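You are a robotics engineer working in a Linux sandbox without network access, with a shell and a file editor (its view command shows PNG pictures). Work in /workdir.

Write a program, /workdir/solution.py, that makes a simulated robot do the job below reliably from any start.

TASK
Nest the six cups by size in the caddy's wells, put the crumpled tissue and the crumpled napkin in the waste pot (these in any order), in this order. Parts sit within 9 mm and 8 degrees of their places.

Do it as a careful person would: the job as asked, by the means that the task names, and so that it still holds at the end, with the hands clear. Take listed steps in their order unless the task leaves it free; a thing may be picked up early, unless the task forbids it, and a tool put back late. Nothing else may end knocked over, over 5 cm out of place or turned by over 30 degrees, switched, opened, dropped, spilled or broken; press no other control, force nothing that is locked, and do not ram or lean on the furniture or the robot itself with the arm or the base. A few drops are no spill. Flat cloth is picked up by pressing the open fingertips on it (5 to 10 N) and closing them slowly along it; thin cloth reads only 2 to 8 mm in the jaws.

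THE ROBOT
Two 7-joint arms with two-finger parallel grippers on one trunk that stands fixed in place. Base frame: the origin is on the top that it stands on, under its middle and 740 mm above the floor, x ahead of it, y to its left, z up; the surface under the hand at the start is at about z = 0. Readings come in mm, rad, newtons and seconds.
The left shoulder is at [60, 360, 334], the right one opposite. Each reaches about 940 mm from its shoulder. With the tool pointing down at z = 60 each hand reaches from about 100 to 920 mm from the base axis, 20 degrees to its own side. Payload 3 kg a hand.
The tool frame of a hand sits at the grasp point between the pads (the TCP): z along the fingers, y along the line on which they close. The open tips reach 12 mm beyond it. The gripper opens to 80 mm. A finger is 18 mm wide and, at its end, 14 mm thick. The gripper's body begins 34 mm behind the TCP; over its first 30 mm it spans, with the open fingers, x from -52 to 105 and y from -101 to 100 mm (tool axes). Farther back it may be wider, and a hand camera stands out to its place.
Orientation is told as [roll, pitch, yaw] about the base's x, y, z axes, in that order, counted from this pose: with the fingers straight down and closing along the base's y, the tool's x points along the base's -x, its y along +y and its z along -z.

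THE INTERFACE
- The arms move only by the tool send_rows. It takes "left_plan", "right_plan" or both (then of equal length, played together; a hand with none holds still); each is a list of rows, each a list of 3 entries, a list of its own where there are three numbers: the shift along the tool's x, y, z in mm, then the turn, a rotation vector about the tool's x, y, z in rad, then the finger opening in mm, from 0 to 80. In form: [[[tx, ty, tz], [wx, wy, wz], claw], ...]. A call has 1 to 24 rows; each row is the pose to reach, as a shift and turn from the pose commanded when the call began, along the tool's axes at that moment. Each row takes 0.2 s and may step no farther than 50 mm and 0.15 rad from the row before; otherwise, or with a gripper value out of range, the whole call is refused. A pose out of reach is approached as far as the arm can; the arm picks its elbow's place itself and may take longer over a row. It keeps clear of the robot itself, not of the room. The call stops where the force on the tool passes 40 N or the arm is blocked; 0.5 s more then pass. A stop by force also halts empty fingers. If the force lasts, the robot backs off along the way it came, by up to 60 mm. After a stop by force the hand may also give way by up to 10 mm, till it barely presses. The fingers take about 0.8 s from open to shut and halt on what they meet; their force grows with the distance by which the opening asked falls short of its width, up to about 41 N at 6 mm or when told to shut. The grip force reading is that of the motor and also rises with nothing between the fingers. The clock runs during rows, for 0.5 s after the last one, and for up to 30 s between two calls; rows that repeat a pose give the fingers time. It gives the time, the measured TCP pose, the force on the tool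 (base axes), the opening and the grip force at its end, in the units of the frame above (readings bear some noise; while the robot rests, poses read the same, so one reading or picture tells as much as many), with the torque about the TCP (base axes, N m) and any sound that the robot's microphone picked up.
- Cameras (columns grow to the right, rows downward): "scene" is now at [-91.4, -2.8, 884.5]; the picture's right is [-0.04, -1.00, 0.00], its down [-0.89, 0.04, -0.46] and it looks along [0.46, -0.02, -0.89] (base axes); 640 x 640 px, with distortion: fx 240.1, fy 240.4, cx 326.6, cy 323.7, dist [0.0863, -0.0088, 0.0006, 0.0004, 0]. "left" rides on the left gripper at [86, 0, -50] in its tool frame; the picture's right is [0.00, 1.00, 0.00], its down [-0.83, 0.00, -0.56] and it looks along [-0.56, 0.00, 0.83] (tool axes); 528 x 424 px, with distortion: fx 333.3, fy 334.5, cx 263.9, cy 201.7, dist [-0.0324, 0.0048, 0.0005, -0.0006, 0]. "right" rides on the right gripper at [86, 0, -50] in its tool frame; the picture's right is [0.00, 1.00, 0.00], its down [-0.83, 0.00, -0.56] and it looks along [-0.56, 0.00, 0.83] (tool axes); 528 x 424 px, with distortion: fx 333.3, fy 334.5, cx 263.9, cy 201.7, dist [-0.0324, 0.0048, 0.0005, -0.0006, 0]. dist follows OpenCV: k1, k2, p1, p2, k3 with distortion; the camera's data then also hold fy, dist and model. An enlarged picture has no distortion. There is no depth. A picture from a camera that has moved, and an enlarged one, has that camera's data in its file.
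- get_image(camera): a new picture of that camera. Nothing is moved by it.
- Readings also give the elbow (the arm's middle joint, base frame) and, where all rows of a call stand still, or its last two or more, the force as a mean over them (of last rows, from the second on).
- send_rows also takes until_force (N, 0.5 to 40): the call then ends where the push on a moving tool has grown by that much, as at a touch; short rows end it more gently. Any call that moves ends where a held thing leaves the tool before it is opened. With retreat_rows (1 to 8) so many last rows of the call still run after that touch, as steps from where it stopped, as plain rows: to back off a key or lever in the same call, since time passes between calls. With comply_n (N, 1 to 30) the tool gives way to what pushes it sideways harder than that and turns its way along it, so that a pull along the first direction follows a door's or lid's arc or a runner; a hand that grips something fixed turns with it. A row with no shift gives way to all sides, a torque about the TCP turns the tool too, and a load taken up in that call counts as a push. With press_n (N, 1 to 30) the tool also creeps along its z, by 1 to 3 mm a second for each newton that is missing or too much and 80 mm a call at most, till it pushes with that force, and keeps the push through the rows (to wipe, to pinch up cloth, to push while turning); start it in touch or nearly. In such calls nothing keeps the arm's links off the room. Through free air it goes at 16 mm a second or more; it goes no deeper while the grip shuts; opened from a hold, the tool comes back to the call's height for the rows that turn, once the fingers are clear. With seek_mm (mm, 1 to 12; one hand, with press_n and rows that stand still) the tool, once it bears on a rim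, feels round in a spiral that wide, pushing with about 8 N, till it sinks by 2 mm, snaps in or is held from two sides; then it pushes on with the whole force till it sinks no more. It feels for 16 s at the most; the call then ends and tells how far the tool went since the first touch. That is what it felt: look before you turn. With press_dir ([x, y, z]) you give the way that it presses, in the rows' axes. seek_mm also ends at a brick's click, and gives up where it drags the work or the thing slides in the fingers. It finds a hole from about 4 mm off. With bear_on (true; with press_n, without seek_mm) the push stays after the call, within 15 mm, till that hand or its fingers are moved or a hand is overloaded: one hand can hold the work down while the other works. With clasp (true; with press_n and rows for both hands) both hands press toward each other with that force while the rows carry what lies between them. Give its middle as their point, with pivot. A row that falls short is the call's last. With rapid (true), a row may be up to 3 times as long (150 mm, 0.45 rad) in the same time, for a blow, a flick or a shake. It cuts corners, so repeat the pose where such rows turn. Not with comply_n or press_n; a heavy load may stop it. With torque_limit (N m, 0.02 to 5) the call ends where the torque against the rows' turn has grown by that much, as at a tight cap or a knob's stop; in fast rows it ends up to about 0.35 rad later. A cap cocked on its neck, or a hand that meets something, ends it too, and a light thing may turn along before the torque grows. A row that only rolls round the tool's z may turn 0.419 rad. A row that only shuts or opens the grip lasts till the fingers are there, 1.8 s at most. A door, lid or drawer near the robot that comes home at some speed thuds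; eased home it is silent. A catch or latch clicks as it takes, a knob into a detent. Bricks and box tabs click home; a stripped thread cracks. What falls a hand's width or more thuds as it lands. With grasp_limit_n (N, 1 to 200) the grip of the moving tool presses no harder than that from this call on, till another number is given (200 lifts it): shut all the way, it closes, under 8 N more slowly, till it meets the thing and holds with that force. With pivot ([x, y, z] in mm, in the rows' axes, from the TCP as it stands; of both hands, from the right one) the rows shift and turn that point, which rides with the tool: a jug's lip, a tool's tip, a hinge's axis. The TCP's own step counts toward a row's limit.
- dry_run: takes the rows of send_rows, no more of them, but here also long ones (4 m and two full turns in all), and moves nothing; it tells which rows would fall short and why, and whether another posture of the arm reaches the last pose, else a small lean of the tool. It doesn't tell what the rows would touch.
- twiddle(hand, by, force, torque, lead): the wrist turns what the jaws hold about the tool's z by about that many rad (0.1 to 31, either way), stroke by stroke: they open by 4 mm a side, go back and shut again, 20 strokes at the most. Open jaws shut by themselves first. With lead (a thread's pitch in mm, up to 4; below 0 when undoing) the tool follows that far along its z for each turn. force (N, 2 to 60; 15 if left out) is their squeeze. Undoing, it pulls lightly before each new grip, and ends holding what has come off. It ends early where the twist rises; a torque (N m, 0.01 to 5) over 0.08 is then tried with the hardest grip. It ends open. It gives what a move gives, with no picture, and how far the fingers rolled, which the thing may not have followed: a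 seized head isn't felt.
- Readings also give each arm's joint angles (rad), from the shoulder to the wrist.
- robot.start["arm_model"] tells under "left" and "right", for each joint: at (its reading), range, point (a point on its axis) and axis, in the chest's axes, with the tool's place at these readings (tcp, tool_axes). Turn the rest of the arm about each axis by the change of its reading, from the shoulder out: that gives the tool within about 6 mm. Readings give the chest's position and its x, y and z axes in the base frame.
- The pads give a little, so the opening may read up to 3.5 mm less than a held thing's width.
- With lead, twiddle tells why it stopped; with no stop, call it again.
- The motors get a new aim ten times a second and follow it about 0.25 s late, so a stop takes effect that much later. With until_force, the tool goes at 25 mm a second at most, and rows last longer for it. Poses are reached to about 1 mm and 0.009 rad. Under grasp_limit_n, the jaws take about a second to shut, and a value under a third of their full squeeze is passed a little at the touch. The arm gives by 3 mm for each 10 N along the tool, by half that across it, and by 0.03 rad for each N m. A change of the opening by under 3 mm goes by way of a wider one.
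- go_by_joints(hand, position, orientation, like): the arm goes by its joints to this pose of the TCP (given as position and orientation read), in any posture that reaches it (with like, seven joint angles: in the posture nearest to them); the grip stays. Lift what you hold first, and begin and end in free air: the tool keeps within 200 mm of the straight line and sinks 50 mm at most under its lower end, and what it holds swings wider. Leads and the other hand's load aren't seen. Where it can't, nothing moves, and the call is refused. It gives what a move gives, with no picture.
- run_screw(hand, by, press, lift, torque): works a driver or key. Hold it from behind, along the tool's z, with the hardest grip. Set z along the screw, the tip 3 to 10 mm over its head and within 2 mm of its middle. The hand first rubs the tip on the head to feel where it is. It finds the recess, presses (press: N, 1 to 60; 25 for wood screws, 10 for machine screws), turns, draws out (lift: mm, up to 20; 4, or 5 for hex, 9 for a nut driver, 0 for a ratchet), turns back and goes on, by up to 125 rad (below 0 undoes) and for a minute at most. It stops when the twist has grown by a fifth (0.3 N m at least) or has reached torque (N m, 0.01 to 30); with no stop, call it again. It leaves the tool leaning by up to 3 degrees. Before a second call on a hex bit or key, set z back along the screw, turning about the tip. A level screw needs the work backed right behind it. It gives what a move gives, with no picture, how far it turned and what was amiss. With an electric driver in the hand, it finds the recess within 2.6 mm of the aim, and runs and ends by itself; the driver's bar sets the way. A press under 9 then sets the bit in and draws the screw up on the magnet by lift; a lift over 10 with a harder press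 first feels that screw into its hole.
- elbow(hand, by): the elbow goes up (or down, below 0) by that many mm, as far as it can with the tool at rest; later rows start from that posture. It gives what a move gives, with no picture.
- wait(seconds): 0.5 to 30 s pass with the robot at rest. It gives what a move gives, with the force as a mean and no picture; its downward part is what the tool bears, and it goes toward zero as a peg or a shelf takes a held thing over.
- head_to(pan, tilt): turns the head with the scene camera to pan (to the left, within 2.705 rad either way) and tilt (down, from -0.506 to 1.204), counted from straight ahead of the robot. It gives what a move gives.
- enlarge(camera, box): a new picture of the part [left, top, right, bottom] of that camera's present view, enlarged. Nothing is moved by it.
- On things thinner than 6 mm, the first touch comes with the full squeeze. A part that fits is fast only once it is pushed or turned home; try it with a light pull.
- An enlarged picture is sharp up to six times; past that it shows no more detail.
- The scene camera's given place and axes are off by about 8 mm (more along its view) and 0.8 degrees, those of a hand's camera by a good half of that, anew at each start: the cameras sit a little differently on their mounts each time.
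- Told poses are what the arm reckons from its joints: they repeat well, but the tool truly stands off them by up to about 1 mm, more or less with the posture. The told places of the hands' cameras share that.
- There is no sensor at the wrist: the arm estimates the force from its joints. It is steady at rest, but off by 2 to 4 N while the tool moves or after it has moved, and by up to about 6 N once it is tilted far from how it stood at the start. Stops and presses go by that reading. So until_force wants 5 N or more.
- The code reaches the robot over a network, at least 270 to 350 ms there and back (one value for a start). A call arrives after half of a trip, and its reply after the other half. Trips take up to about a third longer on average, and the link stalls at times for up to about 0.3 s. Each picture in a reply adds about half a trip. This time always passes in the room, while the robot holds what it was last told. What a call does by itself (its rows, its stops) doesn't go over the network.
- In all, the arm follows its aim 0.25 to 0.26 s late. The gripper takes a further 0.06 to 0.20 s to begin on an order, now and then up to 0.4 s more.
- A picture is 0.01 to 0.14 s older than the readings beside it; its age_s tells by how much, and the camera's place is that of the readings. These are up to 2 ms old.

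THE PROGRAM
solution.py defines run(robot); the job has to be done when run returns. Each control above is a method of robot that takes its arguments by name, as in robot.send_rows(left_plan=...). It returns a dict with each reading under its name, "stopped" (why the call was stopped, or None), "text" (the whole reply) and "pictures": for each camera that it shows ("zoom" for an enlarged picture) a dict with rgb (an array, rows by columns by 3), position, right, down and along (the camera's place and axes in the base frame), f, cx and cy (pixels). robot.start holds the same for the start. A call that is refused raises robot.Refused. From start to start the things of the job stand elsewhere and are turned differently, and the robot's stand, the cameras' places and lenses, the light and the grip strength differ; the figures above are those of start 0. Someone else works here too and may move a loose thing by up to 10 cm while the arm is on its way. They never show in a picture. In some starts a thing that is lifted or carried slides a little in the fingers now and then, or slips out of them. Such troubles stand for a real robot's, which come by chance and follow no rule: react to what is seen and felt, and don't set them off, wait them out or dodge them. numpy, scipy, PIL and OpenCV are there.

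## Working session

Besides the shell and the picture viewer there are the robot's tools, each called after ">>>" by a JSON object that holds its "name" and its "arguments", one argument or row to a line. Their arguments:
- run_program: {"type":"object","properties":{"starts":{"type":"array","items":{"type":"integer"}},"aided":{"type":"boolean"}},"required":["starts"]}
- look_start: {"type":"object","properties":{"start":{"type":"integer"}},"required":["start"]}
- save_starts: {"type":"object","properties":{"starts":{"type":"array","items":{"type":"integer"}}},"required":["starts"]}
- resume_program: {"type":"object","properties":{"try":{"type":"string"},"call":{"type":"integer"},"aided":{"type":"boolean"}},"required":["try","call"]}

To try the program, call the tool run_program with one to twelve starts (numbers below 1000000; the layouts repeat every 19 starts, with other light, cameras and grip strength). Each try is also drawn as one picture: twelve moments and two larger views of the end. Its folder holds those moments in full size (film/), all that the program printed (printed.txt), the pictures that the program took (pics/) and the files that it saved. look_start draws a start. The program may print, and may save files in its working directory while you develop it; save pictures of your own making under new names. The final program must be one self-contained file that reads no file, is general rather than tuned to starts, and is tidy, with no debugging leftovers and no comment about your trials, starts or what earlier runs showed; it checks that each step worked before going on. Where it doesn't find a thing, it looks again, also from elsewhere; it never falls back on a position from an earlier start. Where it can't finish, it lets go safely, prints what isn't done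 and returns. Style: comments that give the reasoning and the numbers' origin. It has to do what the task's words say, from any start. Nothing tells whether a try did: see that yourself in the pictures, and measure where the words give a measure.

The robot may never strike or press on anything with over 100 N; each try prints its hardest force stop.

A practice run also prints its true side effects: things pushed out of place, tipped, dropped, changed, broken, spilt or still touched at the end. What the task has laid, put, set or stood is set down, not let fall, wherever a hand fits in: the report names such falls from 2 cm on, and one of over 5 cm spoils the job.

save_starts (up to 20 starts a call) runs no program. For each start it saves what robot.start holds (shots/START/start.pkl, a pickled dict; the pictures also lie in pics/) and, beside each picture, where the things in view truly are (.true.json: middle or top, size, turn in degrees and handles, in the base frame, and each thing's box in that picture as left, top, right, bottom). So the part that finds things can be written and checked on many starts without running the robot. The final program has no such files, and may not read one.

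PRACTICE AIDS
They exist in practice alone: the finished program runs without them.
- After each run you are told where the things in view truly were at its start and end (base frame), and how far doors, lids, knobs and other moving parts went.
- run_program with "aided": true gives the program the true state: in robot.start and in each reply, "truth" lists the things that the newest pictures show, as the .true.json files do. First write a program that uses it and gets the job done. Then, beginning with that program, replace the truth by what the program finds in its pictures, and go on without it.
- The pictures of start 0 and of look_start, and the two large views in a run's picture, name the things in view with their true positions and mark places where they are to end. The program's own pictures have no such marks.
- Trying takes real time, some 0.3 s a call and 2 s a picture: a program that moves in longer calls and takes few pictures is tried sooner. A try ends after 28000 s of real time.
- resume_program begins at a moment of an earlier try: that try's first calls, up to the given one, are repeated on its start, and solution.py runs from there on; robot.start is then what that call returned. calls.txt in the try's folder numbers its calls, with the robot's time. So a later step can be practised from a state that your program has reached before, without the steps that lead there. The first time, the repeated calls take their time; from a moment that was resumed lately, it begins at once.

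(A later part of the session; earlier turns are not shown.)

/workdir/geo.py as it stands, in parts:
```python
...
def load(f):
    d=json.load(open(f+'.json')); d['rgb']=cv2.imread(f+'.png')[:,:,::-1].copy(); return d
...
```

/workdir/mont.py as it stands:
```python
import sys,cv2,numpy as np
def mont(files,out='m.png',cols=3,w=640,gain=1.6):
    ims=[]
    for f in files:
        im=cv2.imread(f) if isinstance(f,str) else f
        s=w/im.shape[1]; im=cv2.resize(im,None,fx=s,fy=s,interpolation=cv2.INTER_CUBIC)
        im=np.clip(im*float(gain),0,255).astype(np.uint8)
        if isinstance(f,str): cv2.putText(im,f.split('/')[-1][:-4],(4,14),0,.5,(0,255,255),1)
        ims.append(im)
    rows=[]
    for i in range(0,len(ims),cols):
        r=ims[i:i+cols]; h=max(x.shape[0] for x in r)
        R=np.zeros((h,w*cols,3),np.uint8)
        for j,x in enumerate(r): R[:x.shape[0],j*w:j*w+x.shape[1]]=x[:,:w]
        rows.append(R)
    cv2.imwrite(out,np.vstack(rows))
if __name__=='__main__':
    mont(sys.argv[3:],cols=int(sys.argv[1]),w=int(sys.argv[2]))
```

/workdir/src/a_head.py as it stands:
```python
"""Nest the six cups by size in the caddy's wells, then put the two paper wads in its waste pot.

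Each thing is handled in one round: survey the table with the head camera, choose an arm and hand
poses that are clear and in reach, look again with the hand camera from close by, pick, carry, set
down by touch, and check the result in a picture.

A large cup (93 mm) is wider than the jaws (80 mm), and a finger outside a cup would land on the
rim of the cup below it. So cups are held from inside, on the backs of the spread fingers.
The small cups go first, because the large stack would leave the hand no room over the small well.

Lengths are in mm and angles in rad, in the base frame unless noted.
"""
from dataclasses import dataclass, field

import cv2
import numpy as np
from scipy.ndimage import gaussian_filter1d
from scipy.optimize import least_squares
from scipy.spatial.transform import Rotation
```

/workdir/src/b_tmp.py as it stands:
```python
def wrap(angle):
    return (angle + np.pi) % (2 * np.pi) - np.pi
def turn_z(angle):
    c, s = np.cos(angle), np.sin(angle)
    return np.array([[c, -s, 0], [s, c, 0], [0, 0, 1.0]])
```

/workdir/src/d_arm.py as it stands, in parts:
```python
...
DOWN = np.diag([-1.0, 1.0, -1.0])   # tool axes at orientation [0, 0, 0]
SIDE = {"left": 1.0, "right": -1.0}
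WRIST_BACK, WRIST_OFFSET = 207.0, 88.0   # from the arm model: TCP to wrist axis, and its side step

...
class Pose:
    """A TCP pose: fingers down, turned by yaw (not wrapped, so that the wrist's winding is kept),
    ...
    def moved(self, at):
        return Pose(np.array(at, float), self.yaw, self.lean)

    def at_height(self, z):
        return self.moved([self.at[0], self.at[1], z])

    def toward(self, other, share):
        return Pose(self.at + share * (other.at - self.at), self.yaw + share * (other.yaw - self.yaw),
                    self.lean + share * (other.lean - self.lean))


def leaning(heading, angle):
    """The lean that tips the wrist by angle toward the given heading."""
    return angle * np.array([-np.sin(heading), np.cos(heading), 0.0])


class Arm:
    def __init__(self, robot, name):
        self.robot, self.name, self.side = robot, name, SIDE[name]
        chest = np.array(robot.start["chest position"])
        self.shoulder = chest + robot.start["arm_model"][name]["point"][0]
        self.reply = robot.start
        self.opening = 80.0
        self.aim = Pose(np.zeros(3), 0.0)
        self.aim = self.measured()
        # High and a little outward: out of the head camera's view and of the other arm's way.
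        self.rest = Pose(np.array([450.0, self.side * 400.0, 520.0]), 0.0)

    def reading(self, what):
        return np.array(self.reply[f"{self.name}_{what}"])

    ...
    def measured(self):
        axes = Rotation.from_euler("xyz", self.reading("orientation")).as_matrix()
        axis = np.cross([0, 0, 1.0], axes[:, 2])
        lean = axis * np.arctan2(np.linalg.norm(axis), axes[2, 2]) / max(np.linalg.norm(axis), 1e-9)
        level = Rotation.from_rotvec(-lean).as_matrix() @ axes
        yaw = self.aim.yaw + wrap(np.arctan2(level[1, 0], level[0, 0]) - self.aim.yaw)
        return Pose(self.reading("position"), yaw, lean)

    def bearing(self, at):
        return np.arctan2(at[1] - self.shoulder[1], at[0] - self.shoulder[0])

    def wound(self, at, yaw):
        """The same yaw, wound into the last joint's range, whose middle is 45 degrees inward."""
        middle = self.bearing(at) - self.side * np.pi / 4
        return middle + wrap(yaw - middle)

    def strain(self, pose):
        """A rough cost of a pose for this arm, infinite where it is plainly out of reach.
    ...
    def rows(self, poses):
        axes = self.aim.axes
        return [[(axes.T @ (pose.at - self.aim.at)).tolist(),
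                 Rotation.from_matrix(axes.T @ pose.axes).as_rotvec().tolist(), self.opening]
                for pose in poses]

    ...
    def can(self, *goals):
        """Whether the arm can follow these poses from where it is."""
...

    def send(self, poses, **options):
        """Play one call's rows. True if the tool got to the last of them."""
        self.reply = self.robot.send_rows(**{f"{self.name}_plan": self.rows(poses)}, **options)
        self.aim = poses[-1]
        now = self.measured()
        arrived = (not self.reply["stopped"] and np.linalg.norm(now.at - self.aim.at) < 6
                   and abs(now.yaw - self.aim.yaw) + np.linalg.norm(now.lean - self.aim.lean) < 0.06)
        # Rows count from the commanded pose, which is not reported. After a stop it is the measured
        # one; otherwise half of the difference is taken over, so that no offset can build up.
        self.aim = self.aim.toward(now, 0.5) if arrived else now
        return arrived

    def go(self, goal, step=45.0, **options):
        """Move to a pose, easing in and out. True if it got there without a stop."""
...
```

```bash
cd /workdir; cat runs/006_start0/printed.txt
```

```text
True [-0.037, -0.508, -0.049, 2.094, -0.023, 1.555, -0.079] [-21.9, 360.8, 650.1]
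True [0.122, -0.518, -0.164, 2.094, -0.08, 1.559, -0.021] [-24.1, -384.1, 648.9]
0 tissue 282 -323  left r=718 .YYYYY 0.0 right r=225 ...... inf
0 napkin 263 416  left r=211 ...... inf right r=802 ...... inf
1 small 167 -220  left r=590 .YY... 0.0 right r=176  inf
1 large 163 124  left r=257 .YYYYY inf right r=495 .YYYYY 0.0
1 large 340 -310  left r=726 .YYYYY 0.0 right r=285 YYYYYY inf
1 tissue 310 -413  left r=812 ...... inf right r=256 ...... inf
1 napkin 298 326  left r=241 ...... inf right r=726 .YYYYY 0.3
2 small 191 -242  left r=616 .YY... 0.0 right r=177  inf
2 tissue 352 -359  left r=776 .YYYYY 2.2 right r=292 YYYYYY 2.4
3 small 356 -318  left r=740 .YYYYY 0.6 right r=299 YYYYYY 2.8
3 large 130 159  left r=213 ...... inf right r=524 .YYY.. 0.0
3 tissue 263 -433  left r=818 ...... inf right r=216 ...... inf
4 small 111 -125  left r=487 .YYYYY 0.0 right r=241 ...... inf
4 large 132 98  left r=272 .YYYYY inf right r=464 .YYYYY 0.0
4 napkin 233 301  left r=183  inf right r=684 .YY.Y. 0.0
5 small 110 -220  left r=582 ...... 0.0 right r=149  inf
5 large 354 -257  left r=683 .YYYYY 0.0 right r=312 YYYYYY 2.6
5 waste 105 -87  left r=449 .YYYYY 0.0 right r=277 .YYYYY inf
5 SW 186 -82  left r=459 .YYYYY 0.0 right r=305 .YYYYY 2.7
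6 small 122 -90  left r=454 .YYYYY 0.0 right r=277 .YYYYY inf
6 large 106 141  left r=224 ...... inf right r=503 ..YY.. 0.0
6 large 332 -246  left r=664 .YYYYY 0.0 right r=295 YYYYYY 3.3
6 napkin 314 346  left r=255 ...... inf right r=751 .YYYYY 1.2
7 small 164 -144  left r=514 .YYYYY 0.0 right r=240 ...... inf
7 large 198 239  left r=184  inf right r=615 .YY.Y. 0.0
7 tissue 287 -258  left r=658 .YYYYY 0.0 right r=249 ...... inf
8 large 229 326  left r=173  inf right r=707 ...... 0.0
8 tissue 258 -335  left r=723 .YY.Y. 0.1 right r=200  inf
8 napkin 360 298  left r=306 YYYYYY 1.9 right r=723 .YYYYY 0.2
9 tissue 378 -348  left r=776 .YYYYY 2.3 right r=318 YYYYYY 1.4
9 napkin 366 322  left r=309 YYYYYY 1.8 right r=748 .YYYYY 1.1
10 small 343 -313  left r=730 .YYYYY 0.2 right r=287 YYYYYY 3.3
10 tissue 211 -308  left r=685 .Y.... 0.0 right r=160  inf
11 small 151 -154  left r=522 .YYY.Y 0.0 right r=225 ...... inf
11 large 355 306  left r=300 YYYYYY 3.1 right r=729 .YYYYY 0.0
11 napkin 344 429  left r=293 YYYYYY 2.4 right r=839  inf
12 small 182 -237  left r=609 .YY... 0.0 right r=174  inf
12 large 195 250  left r=174  inf right r=625 .YY... 0.0
12 large 364 -316  left r=741 .YYYYY 0.5 right r=307 YYYYYY 2.8
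12 tissue 232 -329  left r=710 .Y.... 0.0 right r=175  inf
13 large 217 298  left r=169  inf right r=677 .Y.... 0.0
13 tissue 302 -294  left r=697 .YYYYY 0.0 right r=251 ...... inf
14 small 224 -341  left r=720 .Y.... 0.0 right r=165  inf
14 napkin 356 299  left r=302 YYYYYY 2.0 right r=723 .YYYYY 0.1
14 LW 167 -87  left r=459 .YYYYY 0.0 right r=294 .YYYYY 3.2
15 small 189 -162  left r=538 .YYYYY 0.0 right r=237 ...... inf
15 large 292 288  left r=243 ...... inf right r=689 .YYYYY 0.0
15 tissue 193 -263  left r=637 .YY... 0.0 right r=165  inf
15 napkin 322 447  left r=276 YYYYYY 2.9 right r=849  inf
15 LW 128 13  left r=353 .YYYYY 0.9 right r=380 .YYYYY 0.0
16 small 223 -368  left r=746 ...... 0.8 right r=163  inf
16 tissue 342 -318  left r=734 .YYYYY 0.6 right r=285 YYYYYY 2.6
16 napkin 278 326  left r=221 ...... inf right r=720 .YYYYY 0.0
17 small 264 -269  left r=661 .YYYYY 0.0 right r=224 ...... inf
17 large 143 216  left r=166  inf right r=582 ...... 0.0
18 large 631 -39  left r=697 YYYYYY 0.0 right r=655 YYYYYY 0.0
18 tissue 316 -350  left r=755 .YYYYY 1.4 right r=256 ...... inf
18 napkin 276 315  left r=221 ...... inf right r=709 .YYYYY 0.0
```

```bash
cd /workdir; cat src/a_head.py src/b_tmp.py src/d_arm.py > solution.py; cat >> solution.py <<'EOF'
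def run(robot):
    A={n:Arm(robot,n) for n in SIDE}
    for a in A.values(): a.go(a.rest)
    hard=[(229,326,152),(143,216,152),(110,-220,66),(223,-368,66),(263,416,20),(263,-433,20),(211,-308,20)]
    for at in hard:
        at=np.array(at,float); near=A['left' if at[1]>0 else 'right']; far=A['right' if at[1]>0 else 'left']
        away=near.bearing(at)
        print('---',at,'away',round(away,2))
        def scan(a,label):
            for ln in (0,.2,.35,.5):
                s=''
                for flip in (0,np.pi):
                    for d in (-.9,-.6,-.3,0,.3,.6,.9):
                        h=away+d
                        p=Pose(at,a.wound(at,h+flip),leaning(h,ln))
                        s+='-' if a.strain(p)==np.inf else 'Y' if a.can(p.at_height(max(250,at[2]+200)),p) else '.'
                    s+=' '
                print(label,ln,s)
        scan(near,'near'); scan(far,'far ')
        if at[2]>30:
            p=Pose(at,far.wound(at,away+np.pi)); print(robot.dry_run(**{far.name+'_plan':far.rows([p.at_height(350),p])})['text'])
            b=away if abs(away)<.6 else wrap(away+np.pi)
            q=Pose(near.shoulder+[340*np.cos(b),340*np.sin(b),280],b)
            print('park',b,near.go(q),near.reply[near.name+'_joint angles'])
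            scan(far,'far2'); near.go(near.rest)
EOF
```

```text
(no output)
```

>>> {"name": "run_program", "arguments": {
  "starts": [0],
  "aided": true
}}

```text
start 0: the program ran to its end; ended at 210 s after 492 calls; force stops 0; side effects: none; picture: runs/007_start0/film.png
truly, at the start (base frame, mm): cup caddy middle [268.0, 17.0, 35.0], turned -105.0 degrees; small used cup middle [232.0, -232.0, 34.0], turned 120.0 degrees; small used cup middle [483.0, 203.0, 34.0], turned -9.0 degrees; small used cup middle [417.0, -82.0, 34.0], turned -69.0 degrees; large used cup middle [273.0, 249.0, 78.0], turned 168.0 degrees; large used cup middle [445.0, 329.0, 78.0], turned 38.0 degrees; large used cup middle [427.0, -258.0, 78.0], turned -11.0 degrees; crumpled tissue middle [282.0, -323.0, 14.0], turned 74.0 degrees; waste pot top [247.0, -61.0, 14.0], turned -105.0 degrees; crumpled napkin middle [263.0, 416.0, 12.0], turned -51.0 degrees
truly, at the end (base frame, mm): cup caddy middle [268.0, 17.0, 35.0], turned -105.0 degrees; small used cup middle [232.0, -232.0, 34.0], turned 120.0 degrees; small used cup middle [483.0, 203.0, 34.0], turned -9.0 degrees; small used cup middle [417.0, -82.0, 34.0], turned -69.0 degrees; large used cup middle [273.0, 249.0, 78.0], turned 168.0 degrees; large used cup middle [445.0, 329.0, 78.0], turned 38.0 degrees; large used cup middle [427.0, -258.0, 78.0], turned -11.0 degrees; crumpled tissue middle [282.0, -323.0, 14.0], turned 74.0 degrees; waste pot top [247.0, -61.0, 14.0], turned -105.0 degrees; crumpled napkin middle [263.0, 416.0, 12.0], turned -51.0 degrees
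0 ...--.. ....... 
far  0.2 ...--.. ....... 
far  0.35 ...--.. ..Y.Y.. 
far  0.5 ...--.. ...YYYY 
right hand would fall short: row 1, 2 (row 1: the arm would meet the other arm; short by 6.0 mm and 0.017 rad; no clear posture reaches the last pose from here; it does with the tool turned by [-0.14, 0.227, 0.0] rad about the base axes)
park 2.0953179305514507 True [-0.939, -0.806, -0.581, 1.847, -0.447, 1.976, 0.539]
far2 0 ...--.. ....... 
far2 0.2 ...--.. ....... 
far2 0.35 ...--.. ....... 
far2 0.5 ...--.. ....... 
--- [ 110. -220.   66.] away 1.23
near 0 ------- ------- 
near 0.2 ------- ------- 
near 0.35 ------- ------- 
near 0.5 ------- ------- 
far  0 ..-.... ....... 
far  0.2 ..-.... ....... 
far  0.35 ..-.... ....... 
far  0.5 ..-.... ....... 
left hand would fall short: row 1, 2 (row 1: the arm would meet the other arm; short by 18.0 mm and 0.052 rad; no clear posture reaches the last pose from here; it does with the tool turned by [-0.244, -0.105, 0.0] rad about the base axes)
park -1.9146333486156086 True [-0.709, -0.834, -0.595, 1.847, -0.468, 1.986, 0.576]
far2 0 ..-.... ....... 
far2 0.2 ..-.... ....... 
far2 0.35 ..-.... ....... 
far2 0.5 ..-.... ....... 
--- [ 223. -368.   66.] away -0.05
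near 0 ------- ------- 
near 0.2 ------- ------- 
near 0.35 ------- ------- 
near 0.5 ------- ------- 
far  0 ......- ....... 
far  0.2 ......- ....YY. 
far  0.35 --...Y- --..YYY 
far  0.5 ---YYY- ---.YYY 
left hand would fall short: row 1, 2 (row 1: the arm would meet the robot's body; short by 345.0 mm and 1.292 rad; another posture of the arm reaches the last pose)
park -0.04775777576428999 True [0.122, -0.569, -0.103, 1.883, -0.058, 1.827, 0.063]
far2 0 ......- ....... 
far2 0.2 ......- ....YY. 
far2 0.35 --...Y- --..YYY 
far2 0.5 ---YYY- ---.YYY 
--- [263. 416.  20.] away 0.27
near 0 ------- ------- 
near 0.2 ------- ------- 
near 0.35 -YYYYY- --YYYY- 
near 0.5 YYYYYYY --YYYYY 
far  0 ------- ------- 
far  0.2 Y------ Y------ 
far  0.35 Y------ Y------ 
far  0.5 Y------ Y------ 
--- [ 263. -433.   20.] away -0.34
near 0 ------- ------- 
near 0.2 ------- ------- 
near 0.35 -YYYYY- -YYY.-- 
near 0.5 YYYYYYY YYYYY-- 
far  0 ------- ------- 
far  0.2 ------- ------- 
far  0.35 ------- ------- 
far  0.5 ------- ------- 
--- [ 211. -308.   20.] away 0.33
near 0 ------- ------- 
near 0.2 ------- ------- 
near 0.35 ------- ------- 
near 0.5 ------- ------- 
far  0 .....-- ..YYYY. 
far  0.2 .....-- ..YYYY. 
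far  0.35 Y....-- ..YYYY. 
far  0.5 YY...-- ..YYYYY
```

```bash
cd /workdir; head -48 runs/007_start0/printed.txt
```

```text
--- [229. 326. 152.] away -0.2
near 0 ------- ------- 
near 0.2 ------- ------- 
near 0.35 ------- ------- 
near 0.5 ------- ------- 
far  0 --..... ....... 
far  0.2 --YYYYY YYYY... 
far  0.35 --YYYYY YYYY... 
far  0.5 --YYY.. YYYY... 
right hand would fall short: row 2 (row 2: the arm would meet the other arm; short by 20.0 mm and 0.0 rad; no clear posture reaches the last pose from here; it does with the tool turned by [0.262, -0.052, 0.0] rad about the base axes)
park -0.19716823546188936 True [0.065, -0.565, 0.082, 1.88, 0.047, 1.826, -0.049]
far2 0 --...YY YYYY... 
far2 0.2 --YYYYY YYYY... 
far2 0.35 --YY... YYYY... 
far2 0.5 --..... YY..... 
--- [143. 216. 152.] away -1.05
near 0 ------- ------- 
near 0.2 ------- ------- 
near 0.35 ------- ------- 
near 0.5 ------- ------- 
far  0 ...--.. ....... 
far  0.2 ...--.. ....... 
far  0.35 ...--.. ..Y.Y.. 
far  0.5 ...--.. ...YYYY 
right hand would fall short: row 1, 2 (row 1: the arm would meet the other arm; short by 6.0 mm and 0.017 rad; no clear posture reaches the last pose from here; it does with the tool turned by [-0.14, 0.227, 0.0] rad about the base axes)
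park 2.0953179305514507 True [-0.939, -0.806, -0.581, 1.847, -0.447, 1.976, 0.539]
far2 0 ...--.. ....... 
far2 0.2 ...--.. ....... 
far2 0.35 ...--.. ....... 
far2 0.5 ...--.. ....... 
--- [ 110. -220.   66.] away 1.23
near 0 ------- ------- 
near 0.2 ------- ------- 
near 0.35 ------- ------- 
near 0.5 ------- ------- 
far  0 ..-.... ....... 
far  0.2 ..-.... ....... 
far  0.35 ..-.... ....... 
far  0.5 ..-.... ....... 
left hand would fall short: row 1, 2 (row 1: the arm would meet the other arm; short by 18.0 mm and 0.052 rad; no clear posture reaches the last pose from here; it does with the tool turned by [-0.244, -0.105, 0.0] rad about the base axes)
park -1.9146333486156086 True [-0.709, -0.834, -0.595, 1.847, -0.468, 1.986, 0.576]
far2 0 ..-.... ....... 
far2 0.2 ..-.... ....... 
far2 0.35 ..-.... ....... 
far2 0.5 ..-.... ....... 
--- [ 223. -368.   66.] away -0.05
near 0 ------- ------- 
near 0.2 ------- ------- 
```

```bash
cd /workdir; python3 - <<'EOF'
s=open('src/d_arm.py').read()
s=s.replace('''        self.reply = robot.start
''','''        self.model = robot.start["arm_model"][name]
        self.reply = robot.start
''').replace('''        chest = np.array(robot.start["chest position"])
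        self.shoulder = chest + robot.start["arm_model"][name]["point"][0]
''','''        self.chest = np.array(robot.start["chest position"])
        self.shoulder = self.chest + robot.start["arm_model"][name]["point"][0]
''')
s=s.replace('''    def bearing(self''','''    def chain(self, joints):
        """The seven joints' places and the TCP, and the tool's axes, at these joint angles."""
        turn, shift, places = np.eye(3), self.chest, []
        for angle, at, point, axis in zip(joints, self.model["at"], self.model["point"], self.model["axis"]):
            places.append(turn @ point + shift)
            turn = turn @ Rotation.from_rotvec((angle - at) * np.array(axis)).as_matrix()
            shift = places[-1] - turn @ point
        places.append(turn @ self.model["tcp"] + shift)
        return np.array(places), turn @ np.array(self.model["tool_axes"]).T

    def bearing(self''')
open('src/d_arm.py','w').write(s)
EOF
cat src/a_head.py src/b_tmp.py src/d_arm.py > solution.py; cat >> solution.py <<'EOF'
def run(robot):
    A={n:Arm(robot,n) for n in SIDE}
    for a in A.values(): a.go(a.rest)
    def park(a,b):
        q=[-a.side*b,0,a.side*b,1.55,0,1.59,0]
        P,R=a.chain(q)
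        r=robot.go_by_joints(hand=a.name,position=P[-1].tolist(),orientation=Rotation.from_matrix(R@DOWN).as_euler('xyz').tolist(),like=q)
        a.reply=r; a.aim=a.measured()
        print('park',q,P[-1],r[a.name+'_joint angles'],r[a.name+'_position'],r['time_s'])
    hard=[(110,-220,66),(143,216,152),(223,-368,66),(195,250,152)]
    for at in hard:
        at=np.array(at,float); near=A['left' if at[1]>0 else 'right']; far=A['right' if at[1]>0 else 'left']
        away=near.bearing(at)
        print('---',at,'away',round(away,2))
        park(far,0); park(near,away); robot.get_image(camera='scene')
        a=far
        for ln in (0,.3):
            for d in (-.4,0,.4):
                h=away+d
                p=Pose(at,a.wound(at,h+np.pi),leaning(h,ln))
                t=robot.dry_run(**{far.name+'_plan':far.rows([a.aim.toward(p.at_height(at[2]+200),.5)]+[p.at_height(at[2]+z) for z in (200,140,80,40,0)])})['text']
                print(ln,d,t[27:140])
EOF
```

```text
(no output)
```

>>> {"name": "run_program", "arguments": {
  "starts": [5],
  "aided": true
}}

```text
start 5: the program ran to its end; ended at 33 s after 38 calls; force stops 0; side effects: none; picture: runs/008_start5/film.png
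truly, at the start (base frame, mm): cup caddy middle [186.0, -82.0, 35.0], turned -176.0 degrees; small used cup middle [110.0, -220.0, 34.0], turned 123.0 degrees; small used cup middle [388.0, -30.0, 34.0], turned -132.0 degrees; small used cup middle [459.0, -134.0, 34.0], turned 111.0 degrees; large used cup middle [294.0, 131.0, 78.0], turned -64.0 degrees; large used cup middle [484.0, 158.0, 78.0], turned 151.0 degrees; large used cup middle [354.0, -257.0, 78.0], turned 164.0 degrees; crumpled tissue middle [210.0, -266.0, 14.0], turned 164.0 degrees; waste pot top [105.0, -87.0, 14.0], turned -176.0 degrees; crumpled napkin middle [215.0, 268.0, 12.0], turned 54.0 degrees
truly, at the end (base frame, mm): cup caddy middle [186.0, -82.0, 35.0], turned -176.0 degrees; small used cup middle [110.0, -220.0, 34.0], turned 123.0 degrees; small used cup middle [388.0, -30.0, 34.0], turned -132.0 degrees; small used cup middle [459.0, -134.0, 34.0], turned 111.0 degrees; large used cup middle [294.0, 131.0, 78.0], turned -64.0 degrees; large used cup middle [484.0, 158.0, 78.0], turned 151.0 degrees; large used cup middle [354.0, -257.0, 78.0], turned 164.0 degrees; crumpled tissue middle [210.0, -266.0, 14.0], turned 164.0 degrees; waste pot top [105.0, -87.0, 14.0], turned -176.0 degrees; crumpled napkin middle [215.0, 268.0, 12.0], turned 54.0 degrees
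 (row 2: the arm would meet the other arm; short by 18.0 mm and 0.052 rad; no clear posture re
0 0.4 : row 2, 3, 4, 5, 6 (row 2: the arm would meet the other arm; short by 17.0 mm and 0.052 rad; no clear posture re
0.3 -0.4 : row 2, 3, 4, 5, 6 (row 2: the arm would meet the other arm; short by 9.0 mm and 0.017 rad; another posture of t
0.3 0 : row 3, 4, 5, 6 (row 3: the arm would meet the other arm; short by 31.0 mm and 0.0 rad; another posture of the a
0.3 0.4 : row 3, 4, 5, 6 (row 3: the arm would meet the other arm; short by 23.0 mm and 0.0 rad; another posture of the a
--- [ 223. -368.   66.] away -0.05
park [-0.0, 0, 0.0, 1.55, 0, 1.59, 0] [613.14360687 359.92727985 533.70297625] [0.058, 0.0, -0.058, 1.55, -0.002, 1.59, 0.002] [613.0, 360.1, 533.5] 21.2
park [np.float64(-0.04845804472427602), 0, np.float64(0.04845804472427602), 1.55, 0, 1.59, 0] [ 613.22487778 -360.16933525  533.78295259] [1.054, -0.003, -1.051, 1.553, -0.003, 1.587, 0.002] [613.1, -359.7, 533.8] 24.0
0 -0.4  row 2, 3, 4, 5, 6 (row 2: the arm would meet the robot's body; short by 130.0 mm and 1.361 rad; no clear posture
0 0  row 2, 3, 4, 5, 6 (row 2: the arm would meet the robot's body; short by 157.0 mm and 1.693 rad; no clear posture
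0 0.4  row 2, 3, 4, 5, 6 (row 2: the arm would meet the other arm; short by 37.0 mm and 0.122 rad; no clear posture rea
0.3 -0.4  row 2, 3, 4, 5, 6 (row 2: the arm would meet the robot's body; short by 131.0 mm and 1.361 rad; no clear posture
0.3 0  row 2, 3, 4, 5, 6 (row 2: the arm would meet the robot's body; short by 155.0 mm and 1.676 rad; another posture 
0.3 0.4  row 2, 3, 4, 5, 6 (row 2: the arm would meet the other arm; short by 15.0 mm and 0.052 rad; another posture of t
--- [195. 250. 152.] away -0.68
park [0.0, 0, -0.0, 1.55, 0, 1.59, 0] [ 613.22726508 -360.16904054  533.78285863] [1.054, -0.003, -1.051, 1.553, -0.003, 1.587, 0.002] [613.1, -359.8, 533.8] 28.8
park [np.float64(0.6836268047452331), 0, np.float64(-0.6836268047452331), 1.55, 0, 1.59, 0] [613.16012908 359.95562256 533.69333382] [0.058, 0.0, -0.058, 1.55, -0.002, 1.59, 0.002] [613.0, 360.1, 533.5] 30.8
0 -0.4 : row 2, 3, 5 (row 2: the arm would meet the other arm; short by 21.0 mm and 0.052 rad; another posture of the ar
0 0 : row 2, 3, 5 (row 2: the arm would meet the other arm; short by 21.0 mm and 0.07 rad; another posture of the arm
0 0.4 : row 2, 3 (row 2: the arm would meet the other arm; short by 21.0 mm and 0.087 rad; another posture of the arm r
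0.3 -0.4 
0.3 0 
0.3 0.4
```

```bash
cd /workdir; head -14 runs/008_start5/printed.txt; cd runs/008_start5/pics; python3 /workdir/mont.py 2 640 $(ls *scene.png | head -3 | tail -2) && mv m.png /workdir
```

```text
--- [ 110. -220.   66.] away 1.23
park [-0.0, 0, 0.0, 1.55, 0, 1.59, 0] [613.14360687 359.92727985 533.70297625] [0.058, -0.002, -0.058, 1.553, -0.002, 1.588, 0.002] [612.8, 360.0, 533.3] 7.7
park [np.float64(1.2286317646962628), 0, np.float64(-1.2286317646962628), 1.55, 0, 1.59, 0] [ 613.26285866 -360.1321278   533.75981239] [1.054, -0.003, -1.051, 1.552, -0.003, 1.587, 0.002] [613.2, -359.5, 533.8] 10.5
0 -0.4  row 6 (row 6: the arm would meet the robot's body; short by 41.0 mm and 0.0 rad; no clear posture reaches the la
0 0  row 6 (row 6: the arm would meet the robot's body; short by 41.0 mm and 0.0 rad; no clear posture reaches the la
0 0.4  row 6 (row 6: the arm would meet the robot's body; short by 41.0 mm and 0.0 rad; no clear posture reaches the la
0.3 -0.4 
0.3 0 
0.3 0.4 
--- [143. 216. 152.] away -1.05
park [0.0, 0, -0.0, 1.55, 0, 1.59, 0] [ 613.22726508 -360.16904054  533.78285863] [1.054, -0.003, -1.051, 1.553, -0.003, 1.587, 0.002] [613.1, -359.7, 533.8] 15.5
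park [np.float64(1.048139882654531), 0, np.float64(-1.048139882654531), 1.55, 0, 1.59, 0] [613.17728336 359.96400006 533.69507185] [0.058, 0.0, -0.058, 1.55, -0.002, 1.59, 0.002] [613.0, 360.1, 533.5] 18.1
0 -0.4 : row 2, 3, 4, 5, 6 (row 2: the arm would meet the other arm; short by 18.0 mm and 0.035 rad; no clear posture re
0 0 : row 2, 3, 4, 5, 6 (row 2: the arm would meet the other arm; short by 18.0 mm and 0.052 rad; no clear posture re
```

View /workdir/m.png

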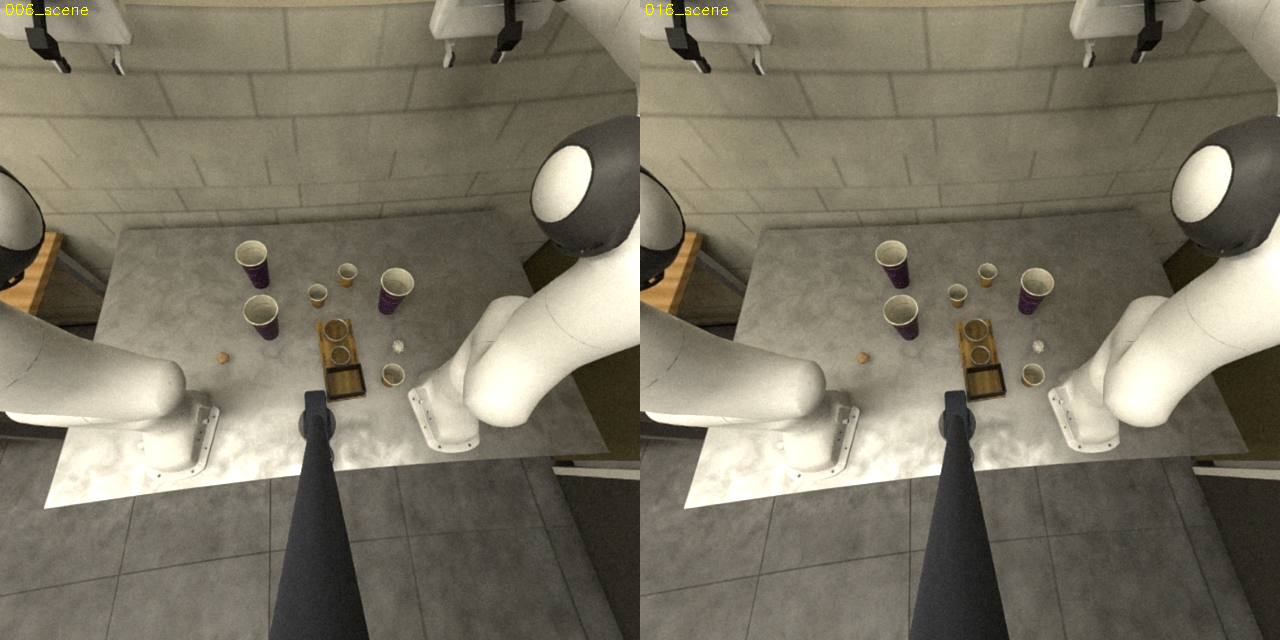

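```bash
cd /workdir; python3 - <<'EOF'
s=open('src/d_arm.py').read()
a=s.index("        # High and a little outward"); b=s.index("    def reading")
s=s[:a]+"        self.facing = None\n\n"+s[b:]
s=s.replace('''    def send(self, poses, **options):
        """Play one call's rows. True if the tool got to the last of them."""
''','''    def send(self, poses, **options):
        """Play one call's rows. True if the tool got to the last of them."""
        self.facing = None
''')
s+='''
    def park(self, facing=None):
        """Stand the upper arm upright, with the hand high and swung outward: clear of the head
        camera's view and of the other arm. Joints 1 and 3 then share an axis, so the shoulder's
        wide housing can be turned to show its slim side toward the heading `facing`."""
        outward = self.side * 0.55
        facing = outward if facing is None else float(np.clip(facing, -1.5, 1.5))
        if self.facing is not None and abs(facing - self.facing) < 0.15:
            return
        # The wrist joint differs with the facing, as a move to the very same pose is skipped.
        joints = [-self.side * facing, 0.0, -self.side * (outward - facing), 1.55, 0.0, 1.59, 0.5 * facing]
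        places, axes = self.chain(joints)
        if self.aim.at[2] < 300:   # a move by joints may sink by 50 mm
            self.go(self.aim.at_height(300))
        self.reply = self.robot.go_by_joints(
            hand=self.name, position=places[-1].tolist(), like=joints,
            orientation=Rotation.from_matrix(axes @ DOWN).as_euler("xyz").tolist())
        self.aim.yaw = outward
        self.aim, self.facing = self.measured(), facing

    def viewpoint(self, target, yaw, slant, height):
        """The pose at that height from which the hand camera sees target, slant off the vertical."""
        pose = Pose(np.zeros(3), yaw, leaning(yaw, CAMERA_SLANT - slant))
        camera = pose.axes @ CAMERA_PLACE
        reach = (height + camera[2] - target[2]) * np.tan(slant - 0.1)   # a little above the fingers
        return pose.moved([*(target[:2] - camera[:2] - reach * unit(yaw)), height])

'''
s=s.replace("WRIST_BACK, WRIST_OFFSET =","CAMERA_PLACE = np.array([86.0, 0.0, -50.0])   # in the tool frame\nCAMERA_SLANT = 0.595   # the hand camera's axis off the tool's z, toward the fingers\nWRIST_BACK, WRIST_OFFSET =")
open('src/d_arm.py','w').write(s)
EOF
cat >> src/b_tmp.py <<'EOF'
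def unit(angle):
    return np.array([np.cos(angle), np.sin(angle)])
EOF
cat src/a_head.py src/b_tmp.py src/d_arm.py > solution.py; cat >> solution.py <<'EOF'
import pickle
def run(robot):
    A={n:Arm(robot,n) for n in SIDE}; log=[]
    for a in A.values(): a.park(); print(a.reply[a.name+'_joint angles'],a.reply['time_s'])
    sc=robot.start['pictures']['scene']; ax=np.array([sc['right'],sc['down'],sc['along']])
    for sg in (1,-1):
        P=np.array([[x,sg*y,z] for x in (40,740) for y in (-70,560) for z in (0,120)])
        q=(P-sc['position'])@ax.T; q=q[:,:2]/q[:,2:]*sc['f']+[sc['cx'],sc['cy']]
        r=robot.enlarge(camera='scene',box=[int(v) for v in (*q.min(0),*q.max(0))]); log.append(('scene',r['pictures']['zoom'],r['truth'],None))
    T=r['truth']+log[0][2]
    def shot(a,tag):
        r=robot.get_image(camera=a.name); log.append((a.name+' '+tag,r['pictures'][a.name],r['truth'],(a.measured().at,a.measured().axes,a.gap)))
    c=np.array([o for o in T if 'caddy' in o['name']][0]['centre'])
    for a in A.values():
        a.opening=80
        for rel,sl,z in ((-1.7,.15,230),(-.5,.55,215),(.9,.25,300)):
            p=a.viewpoint(c,a.bearing(c)+a.side*rel,sl,z)
            print(a.name,rel,a.strain(p),a.go(p),a.reply['time_s']); shot(a,'cal')
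        for name,zs in (('small',(200,100)),('large',(260,190)),('crumpled',(200,110))):
            os_=[o for o in T if name in o['name'] and 310<np.hypot(*(o['centre']-a.shoulder)[:2])<760 and o['centre'][0]>220]
            if not os_: continue
            o=max(os_,key=lambda o:a.side*o['centre'][1]); at=np.array(o['centre'])
            tall=min(np.hypot(*(at-k['centre'])[:2]) for k in T if 'large' in k['name'])<170
            a.opening=4 if name=='small' else 30 if name=='large' else 64
            for z in zs+(zs[0],):
                if tall and z<180: continue
                p=Pose(np.array([*at[:2],z]),a.bearing(at)) if name!='crumpled' else a.viewpoint(at,a.bearing(at),.3,z)
                a.go(p)
                if len(log)<2 or not (z==zs[0] and log[-1][0].endswith(name)): shot(a,name)
        a.park()
    pickle.dump(log,open('log.pkl','wb'))
EOF
```

```text
(no output)
```

>>> {"name": "run_program", "arguments": {
  "starts": [6,11,16,24,32,46],
  "aided": true
}}

```text
start 6: the program ran to its end; ended at 81 s after 44 calls; force stops 0; side effects: none; picture: runs/009_start6/film.png
truly, at the start (base frame, mm): cup caddy middle [321.0, -12.0, 35.0], turned 64.0 degrees; small used cup middle [122.0, -90.0, 34.0], turned 176.0 degrees; small used cup middle [513.0, 49.0, 34.0], turned -127.0 degrees; small used cup middle [486.0, -134.0, 34.0], turned 34.0 degrees; large used cup middle [106.0, 141.0, 78.0], turned -134.0 degrees; large used cup middle [577.0, 172.0, 78.0], turned 170.0 degrees; large used cup middle [332.0, -246.0, 78.0], turned 146.0 degrees; crumpled tissue middle [456.0, -302.0, 14.0], turned 78.0 degrees; waste pot top [357.0, 61.0, 14.0], turned 64.0 degrees; crumpled napkin middle [314.0, 346.0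, 12.0], turned -117.0 degrees
truly, at the end (base frame, mm): cup caddy middle [321.0, -12.0, 35.0], turned 64.0 degrees; small used cup middle [122.0, -90.0, 34.0], turned 176.0 degrees; small used cup middle [513.0, 49.0, 34.0], turned -127.0 degrees; small used cup middle [495.0, -45.0, 34.0], turned 35.0 degrees; large used cup middle [106.0, 141.0, 78.0], turned -134.0 degrees; large used cup middle [577.0, 172.0, 78.0], turned 170.0 degrees; large used cup middle [332.0, -246.0, 78.0], turned 146.0 degrees; crumpled tissue middle [456.0, -302.0, 14.0], turned 78.0 degrees; waste pot top [357.0, 61.0, 14.0], turned 64.0 degrees; crumpled napkin middle [314.0, 346.0, 12.0], turned -117.0 degrees
[-0.271, 0.002, -0.278, 1.546, 0.002, 1.592, 0.272] 2.6
[-0.412, 0.002, -0.138, 1.548, 0.0, 1.593, -0.276] 6.8
left -1.7 0.0 True 16.5
left -0.5 0.0 True 20.8
left 0.9 0.004131534633789374 True 25.2
right -1.7 0.0 True 47.7
right -0.5 0.0 True 52.0
right 0.9 0.0040143462662025455 True 56.3

start 11: the program ran to its end; ended at 82 s after 46 calls; force stops 0; side effects: none; picture: runs/009_start11/film.png
truly, at the start (base frame, mm): cup caddy middle [293.0, 50.0, 35.0], turned -93.0 degrees; small used cup middle [151.0, -154.0, 34.0], turned 28.0 degrees; small used cup middle [477.0, 50.0, 34.0], turned 132.0 degrees; small used cup middle [495.0, -171.0, 34.0], turned 106.0 degrees; large used cup middle [355.0, 306.0, 78.0], turned -111.0 degrees; large used cup middle [579.0, 200.0, 78.0], turned -122.0 degrees; large used cup middle [384.0, -171.0, 78.0], turned 95.0 degrees; crumpled tissue middle [435.0, -353.0, 14.0], turned 149.0 degrees; waste pot top [289.0, -31.0, 14.0], turned -93.0 degrees; crumpled napkin middle [344.0, 429.0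, 12.0], turned -90.0 degrees
truly, at the end (base frame, mm): cup caddy middle [293.0, 50.0, 35.0], turned -93.0 degrees; small used cup middle [151.0, -154.0, 34.0], turned 28.0 degrees; small used cup middle [477.0, 50.0, 34.0], turned 132.0 degrees; small used cup middle [495.0, -171.0, 34.0], turned 106.0 degrees; large used cup middle [355.0, 306.0, 78.0], turned -111.0 degrees; large used cup middle [579.0, 200.0, 78.0], turned -122.0 degrees; large used cup middle [384.0, -171.0, 78.0], turned 95.0 degrees; crumpled tissue middle [435.0, -353.0, 14.0], turned 149.0 degrees; waste pot top [289.0, -31.0, 14.0], turned -93.0 degrees; crumpled napkin middle [344.0, 429.0, 12.0], turned -90.0 degrees
[-0.309, -0.002, -0.239, 1.552, 0.002, 1.587, 0.274] 2.8
[-0.166, 0.0, -0.382, 1.552, 0.0, 1.588, -0.276] 6.9
left -1.7 0.0 True 16.4
left -0.5 0.0 True 20.6
left 0.9 0.003687233251578013 True 24.9
right -1.7 0.0 True 50.7
right -0.5 0.0 True 55.0
right 0.9 0.004229327607931661 True 59.2

start 16: the program ran to its end; ended at 94 s after 49 calls; force stops 0; side effects: none; picture: runs/009_start16/film.png
truly, at the start (base frame, mm): cup caddy middle [329.0, -171.0, 35.0], turned 27.0 degrees; small used cup middle [223.0, -368.0, 34.0], turned -145.0 degrees; small used cup middle [549.0, -47.0, 34.0], turned -104.0 degrees; small used cup middle [555.0, -155.0, 34.0], turned 136.0 degrees; large used cup middle [316.0, 115.0, 78.0], turned 143.0 degrees; large used cup middle [463.0, 85.0, 78.0], turned -92.0 degrees; large used cup middle [464.0, -359.0, 78.0], turned 18.0 degrees; crumpled tissue middle [342.0, -318.0, 14.0], turned 76.0 degrees; waste pot top [402.0, -135.0, 14.0], turned 27.0 degrees; crumpled napkin middle [278.0, 326.0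, 12.0], turned 128.0 degrees
truly, at the end (base frame, mm): cup caddy middle [329.0, -171.0, 35.0], turned 27.0 degrees; small used cup middle [223.0, -368.0, 34.0], turned -145.0 degrees; small used cup middle [549.0, -47.0, 34.0], turned -104.0 degrees; small used cup middle [555.0, -155.0, 34.0], turned 136.0 degrees; large used cup middle [316.0, 115.0, 78.0], turned 143.0 degrees; large used cup middle [463.0, 85.0, 78.0], turned -92.0 degrees; large used cup middle [464.0, -359.0, 78.0], turned 18.0 degrees; crumpled tissue middle [342.0, -318.0, 14.0], turned 76.0 degrees; waste pot top [402.0, -135.0, 14.0], turned 27.0 degrees; crumpled napkin middle [278.0, 326.0, 12.0], turned 128.0 degrees
[-0.049, -0.002, -0.503, 1.552, -0.003, 1.588, 0.272] 4.2
[-0.447, 0.0, -0.101, 1.55, 0.0, 1.592, -0.278] 6.9
left -1.7 0.0 True 16.4
left -0.5 0.0 True 20.8
left 0.9 0.004790494875417849 True 25.1
right -1.7 0.9505614830429022 True 55.2
right -0.5 1.9476487606998978 True 59.6
right 0.9 0.003179619800602595 True 64.0

start 24: the program ran to its end; ended at 78 s after 41 calls; force stops 0; side effects: none; picture: runs/009_start24/film.png
truly, at the start (base frame, mm): cup caddy middle [186.0, -82.0, 35.0], turned -176.0 degrees; small used cup middle [110.0, -220.0, 34.0], turned 123.0 degrees; small used cup middle [388.0, -30.0, 34.0], turned -132.0 degrees; small used cup middle [459.0, -134.0, 34.0], turned 111.0 degrees; large used cup middle [294.0, 131.0, 78.0], turned -64.0 degrees; large used cup middle [484.0, 158.0, 78.0], turned 151.0 degrees; large used cup middle [354.0, -257.0, 78.0], turned 164.0 degrees; crumpled tissue middle [210.0, -266.0, 14.0], turned 164.0 degrees; waste pot top [105.0, -87.0, 14.0], turned -176.0 degrees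; crumpled napkin middle [215.0, 268.0, 12.0], turned 54.0 degrees
truly, at the end (base frame, mm): cup caddy middle [186.0, -82.0, 35.0], turned -176.0 degrees; small used cup middle [110.0, -220.0, 34.0], turned 123.0 degrees; small used cup middle [316.0, 33.0, 34.0], turned -129.0 degrees; small used cup middle [459.0, -134.0, 34.0], turned 111.0 degrees; large used cup middle [294.0, 131.0, 78.0], turned -64.0 degrees; large used cup middle [484.0, 158.0, 78.0], turned 151.0 degrees; large used cup middle [354.0, -257.0, 78.0], turned 164.0 degrees; crumpled tissue middle [210.0, -266.0, 14.0], turned 164.0 degrees; waste pot top [105.0, -87.0, 14.0], turned -176.0 degrees; crumpled napkin middle [215.0, 268.0, 12.0], turned 54.0 degrees
[-0.307, -0.002, -0.239, 1.552, -0.002, 1.585, 0.276] 3.1
[-0.461, -0.003, -0.091, 1.555, 0.002, 1.585, -0.278] 6.8
left -1.7 0.0 True 17.2
left -0.5 0.0 True 21.5
left 0.9 0.004161326056920787 True 26.1
right -1.7 1.7425090939356482 True 53.1
right -0.5 2.81371875959554 True 57.6
right 0.9 0.0029383684617348017 True 62.0

start 32: the program ran to its end; ended at 80 s after 46 calls; force stops 0; side effects: none; picture: runs/009_start32/film.png
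truly, at the start (base frame, mm): cup caddy middle [269.0, 72.0, 35.0], turned -82.0 degrees; small used cup middle [296.0, -133.0, 34.0], turned -157.0 degrees; small used cup middle [582.0, 77.0, 34.0], turned -138.0 degrees; small used cup middle [467.0, -5.0, 34.0], turned -154.0 degrees; large used cup middle [217.0, 298.0, 78.0], turned -127.0 degrees; large used cup middle [517.0, 225.0, 78.0], turned 176.0 degrees; large used cup middle [506.0, -152.0, 78.0], turned -30.0 degrees; crumpled tissue middle [302.0, -294.0, 14.0], turned 112.0 degrees; waste pot top [280.0, -8.0, 14.0], turned -82.0 degrees; crumpled napkin middle [387.0, 411.0, 12.0], turned -141.0 degrees
truly, at the end (base frame, mm): cup caddy middle [269.0, 72.0, 35.0], turned -82.0 degrees; small used cup middle [296.0, -133.0, 34.0], turned -157.0 degrees; small used cup middle [582.0, 77.0, 34.0], turned -138.0 degrees; small used cup middle [467.0, -5.0, 34.0], turned -154.0 degrees; large used cup middle [217.0, 298.0, 78.0], turned -127.0 degrees; large used cup middle [517.0, 225.0, 78.0], turned 176.0 degrees; large used cup middle [506.0, -152.0, 78.0], turned -30.0 degrees; crumpled tissue middle [302.0, -294.0, 14.0], turned 112.0 degrees; waste pot top [280.0, -8.0, 14.0], turned -82.0 degrees; crumpled napkin middle [387.0, 411.0, 12.0], turned -141.0 degrees
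[-0.3, 0.0, -0.251, 1.552, 0.002, 1.588, 0.272] 3.3
[-0.134, -0.002, -0.415, 1.553, 0.002, 1.588, -0.283] 5.8
left -1.7 0.014788323403670346 True 14.6
left -0.5 0.937190744212512 True 18.9
left 0.9 0.0034281936896794207 True 23.1
right -1.7 0.0 True 52.9
right -0.5 0.0 True 57.1
right 0.9 0.004274356595997564 True 61.4

start 46: the program ran to its end; ended at 84 s after 46 calls; force stops 0; side effects: none; picture: runs/009_start46/film.png
truly, at the start (base frame, mm): cup caddy middle [263.0, 58.0, 35.0], turned -88.0 degrees; small used cup middle [272.0, -240.0, 34.0], turned -179.0 degrees; small used cup middle [413.0, 139.0, 34.0], turned -71.0 degrees; small used cup middle [408.0, -85.0, 34.0], turned 35.0 degrees; large used cup middle [229.0, 326.0, 78.0], turned -122.0 degrees; large used cup middle [471.0, 273.0, 78.0], turned -89.0 degrees; large used cup middle [392.0, -212.0, 78.0], turned 92.0 degrees; crumpled tissue middle [258.0, -335.0, 14.0], turned 167.0 degrees; waste pot top [266.0, -23.0, 14.0], turned -88.0 degrees; crumpled napkin middle [360.0, 298.0, 12.0], turned 111.0 degrees
truly, at the end (base frame, mm): cup caddy middle [263.0, 58.0, 35.0], turned -88.0 degrees; small used cup middle [272.0, -240.0, 34.0], turned -179.0 degrees; small used cup middle [413.0, 139.0, 34.0], turned -71.0 degrees; small used cup middle [408.0, -85.0, 34.0], turned 35.0 degrees; large used cup middle [229.0, 326.0, 78.0], turned -122.0 degrees; large used cup middle [471.0, 273.0, 78.0], turned -89.0 degrees; large used cup middle [392.0, -212.0, 78.0], turned 92.0 degrees; crumpled tissue middle [258.0, -335.0, 14.0], turned 167.0 degrees; waste pot top [266.0, -23.0, 14.0], turned -88.0 degrees; crumpled napkin middle [360.0, 298.0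, 12.0], turned 111.0 degrees
[-0.445, -0.003, -0.105, 1.555, -0.002, 1.583, 0.274] 3.1
[-0.264, -0.002, -0.286, 1.552, -0.003, 1.588, -0.276] 5.5
left -1.7 0.0 True 15.3
left -0.5 0.6299699536862954 True 19.7
left 0.9 0.0034972237477310223 True 24.0
right -1.7 0.0 True 55.8
right -0.5 0.0 True 60.2
right 0.9 0.004189981067507728 True 64.5
```

```bash
cd /workdir; ls -d runs/*; cat runs/009_start6/printed.txt; ls runs/009_start6
```

```text
runs/002_start0
runs/003_start0
runs/004_start9
runs/005_start9
runs/006_start0
runs/007_start0
runs/008_start5
runs/009_start11
runs/009_start16
runs/009_start24
runs/009_start32
runs/009_start46
runs/009_start6
[-0.271, 0.002, -0.278, 1.546, 0.002, 1.592, 0.272] 2.6
[-0.412, 0.002, -0.138, 1.548, 0.0, 1.593, -0.276] 6.8
left -1.7 0.0 True 16.5
left -0.5 0.0 True 20.8
left 0.9 0.004131534633789374 True 25.2
right -1.7 0.0 True 47.7
right -0.5 0.0 True 52.0
right 0.9 0.0040143462662025455 True 56.3
calls.txt
film
film.png
log.pkl
pics
printed.txt
solution.py
```

```bash
cd /workdir; cat > dev.py <<'EOF'
import pickle,glob,numpy as np,cv2,mont
def logs(pat='runs/009_*'):
    return {d.split('start')[1]:pickle.load(open(d+'/log.pkl','rb')) for d in sorted(glob.glob(pat))}
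def bgr(p): return np.ascontiguousarray(p['rgb'][:,:,::-1])
EOF
python3 - <<'EOF'
from dev import *
L=logs()
for k,l in L.items():
    print(k,[ (t[:1]+t[-3:],np.round(np.median(p['rgb'].reshape(-1,3),0)).astype(int).tolist()) for t,p,_,_ in l[:2]+l[2:12:3]+l[-5::2]], l[0][1]['f'])
ims=[bgr(p) for _,p,_,_ in L['16'][:2]]+[bgr(p) for _,p,_,_ in L['6'][:2]]+[bgr(p) for _,p,_,_ in L['6'][2:14]]
mont.mont(ims,cols=4,w=440,gain=1.3)
EOF
```

```text
11 [('sene', [80, 84, 79]), ('sene', [65, 69, 64]), ('lcal', [90, 89, 83]), ('lall', [68, 67, 60]), ('lrge', [75, 74, 65]), ('rcal', [73, 69, 62]), ('rall', [76, 72, 64]), ('rrge', [74, 71, 62]), ('rled', [67, 64, 57])] 768.6
16 [('sene', [82, 77, 69]), ('sene', [69, 64, 57]), ('lcal', [66, 64, 59]), ('lall', [63, 62, 56]), ('lled', [48, 46, 41]), ('rcal', [73, 66, 58]), ('rall', [68, 62, 54]), ('rrge', [57, 51, 45]), ('rled', [98, 90, 82])] 755.0
24 [('sene', [92, 89, 79]), ('sene', [76, 73, 65]), ('lcal', [93, 87, 77]), ('lall', [79, 74, 64]), ('lrge', [90, 85, 74]), ('rcal', [84, 77, 67]), ('rcal', [89, 82, 72]), ('rall', [77, 72, 62]), ('rrge', [77, 71, 61])] 785.4
32 [('sene', [76, 73, 66]), ('sene', [62, 59, 53]), ('lcal', [80, 76, 73]), ('lall', [71, 67, 62]), ('lled', [91, 86, 82]), ('rcal', [85, 81, 76]), ('rcal', [69, 65, 60]), ('rall', [59, 56, 50]), ('rrge', [58, 55, 50])] 773.2
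46 [('sene', [86, 99, 100]), ('sene', [72, 84, 84]), ('lcal', [95, 88, 79]), ('lall', [81, 75, 64]), ('lled', [66, 61, 51]), ('rcal', [92, 81, 71]), ('rcal', [90, 80, 70]), ('rrge', [82, 74, 64]), ('rled', [85, 76, 65])] 750.8
6 [('sene', [60, 57, 50]), ('sene', [47, 45, 38]), ('lcal', [71, 68, 62]), ('lall', [58, 56, 50]), ('rcal', [76, 73, 67]), ('rall', [59, 57, 50]), ('rall', [59, 57, 50]), ('rrge', [70, 67, 58]), ('rled', [66, 64, 57])] 785.1
```

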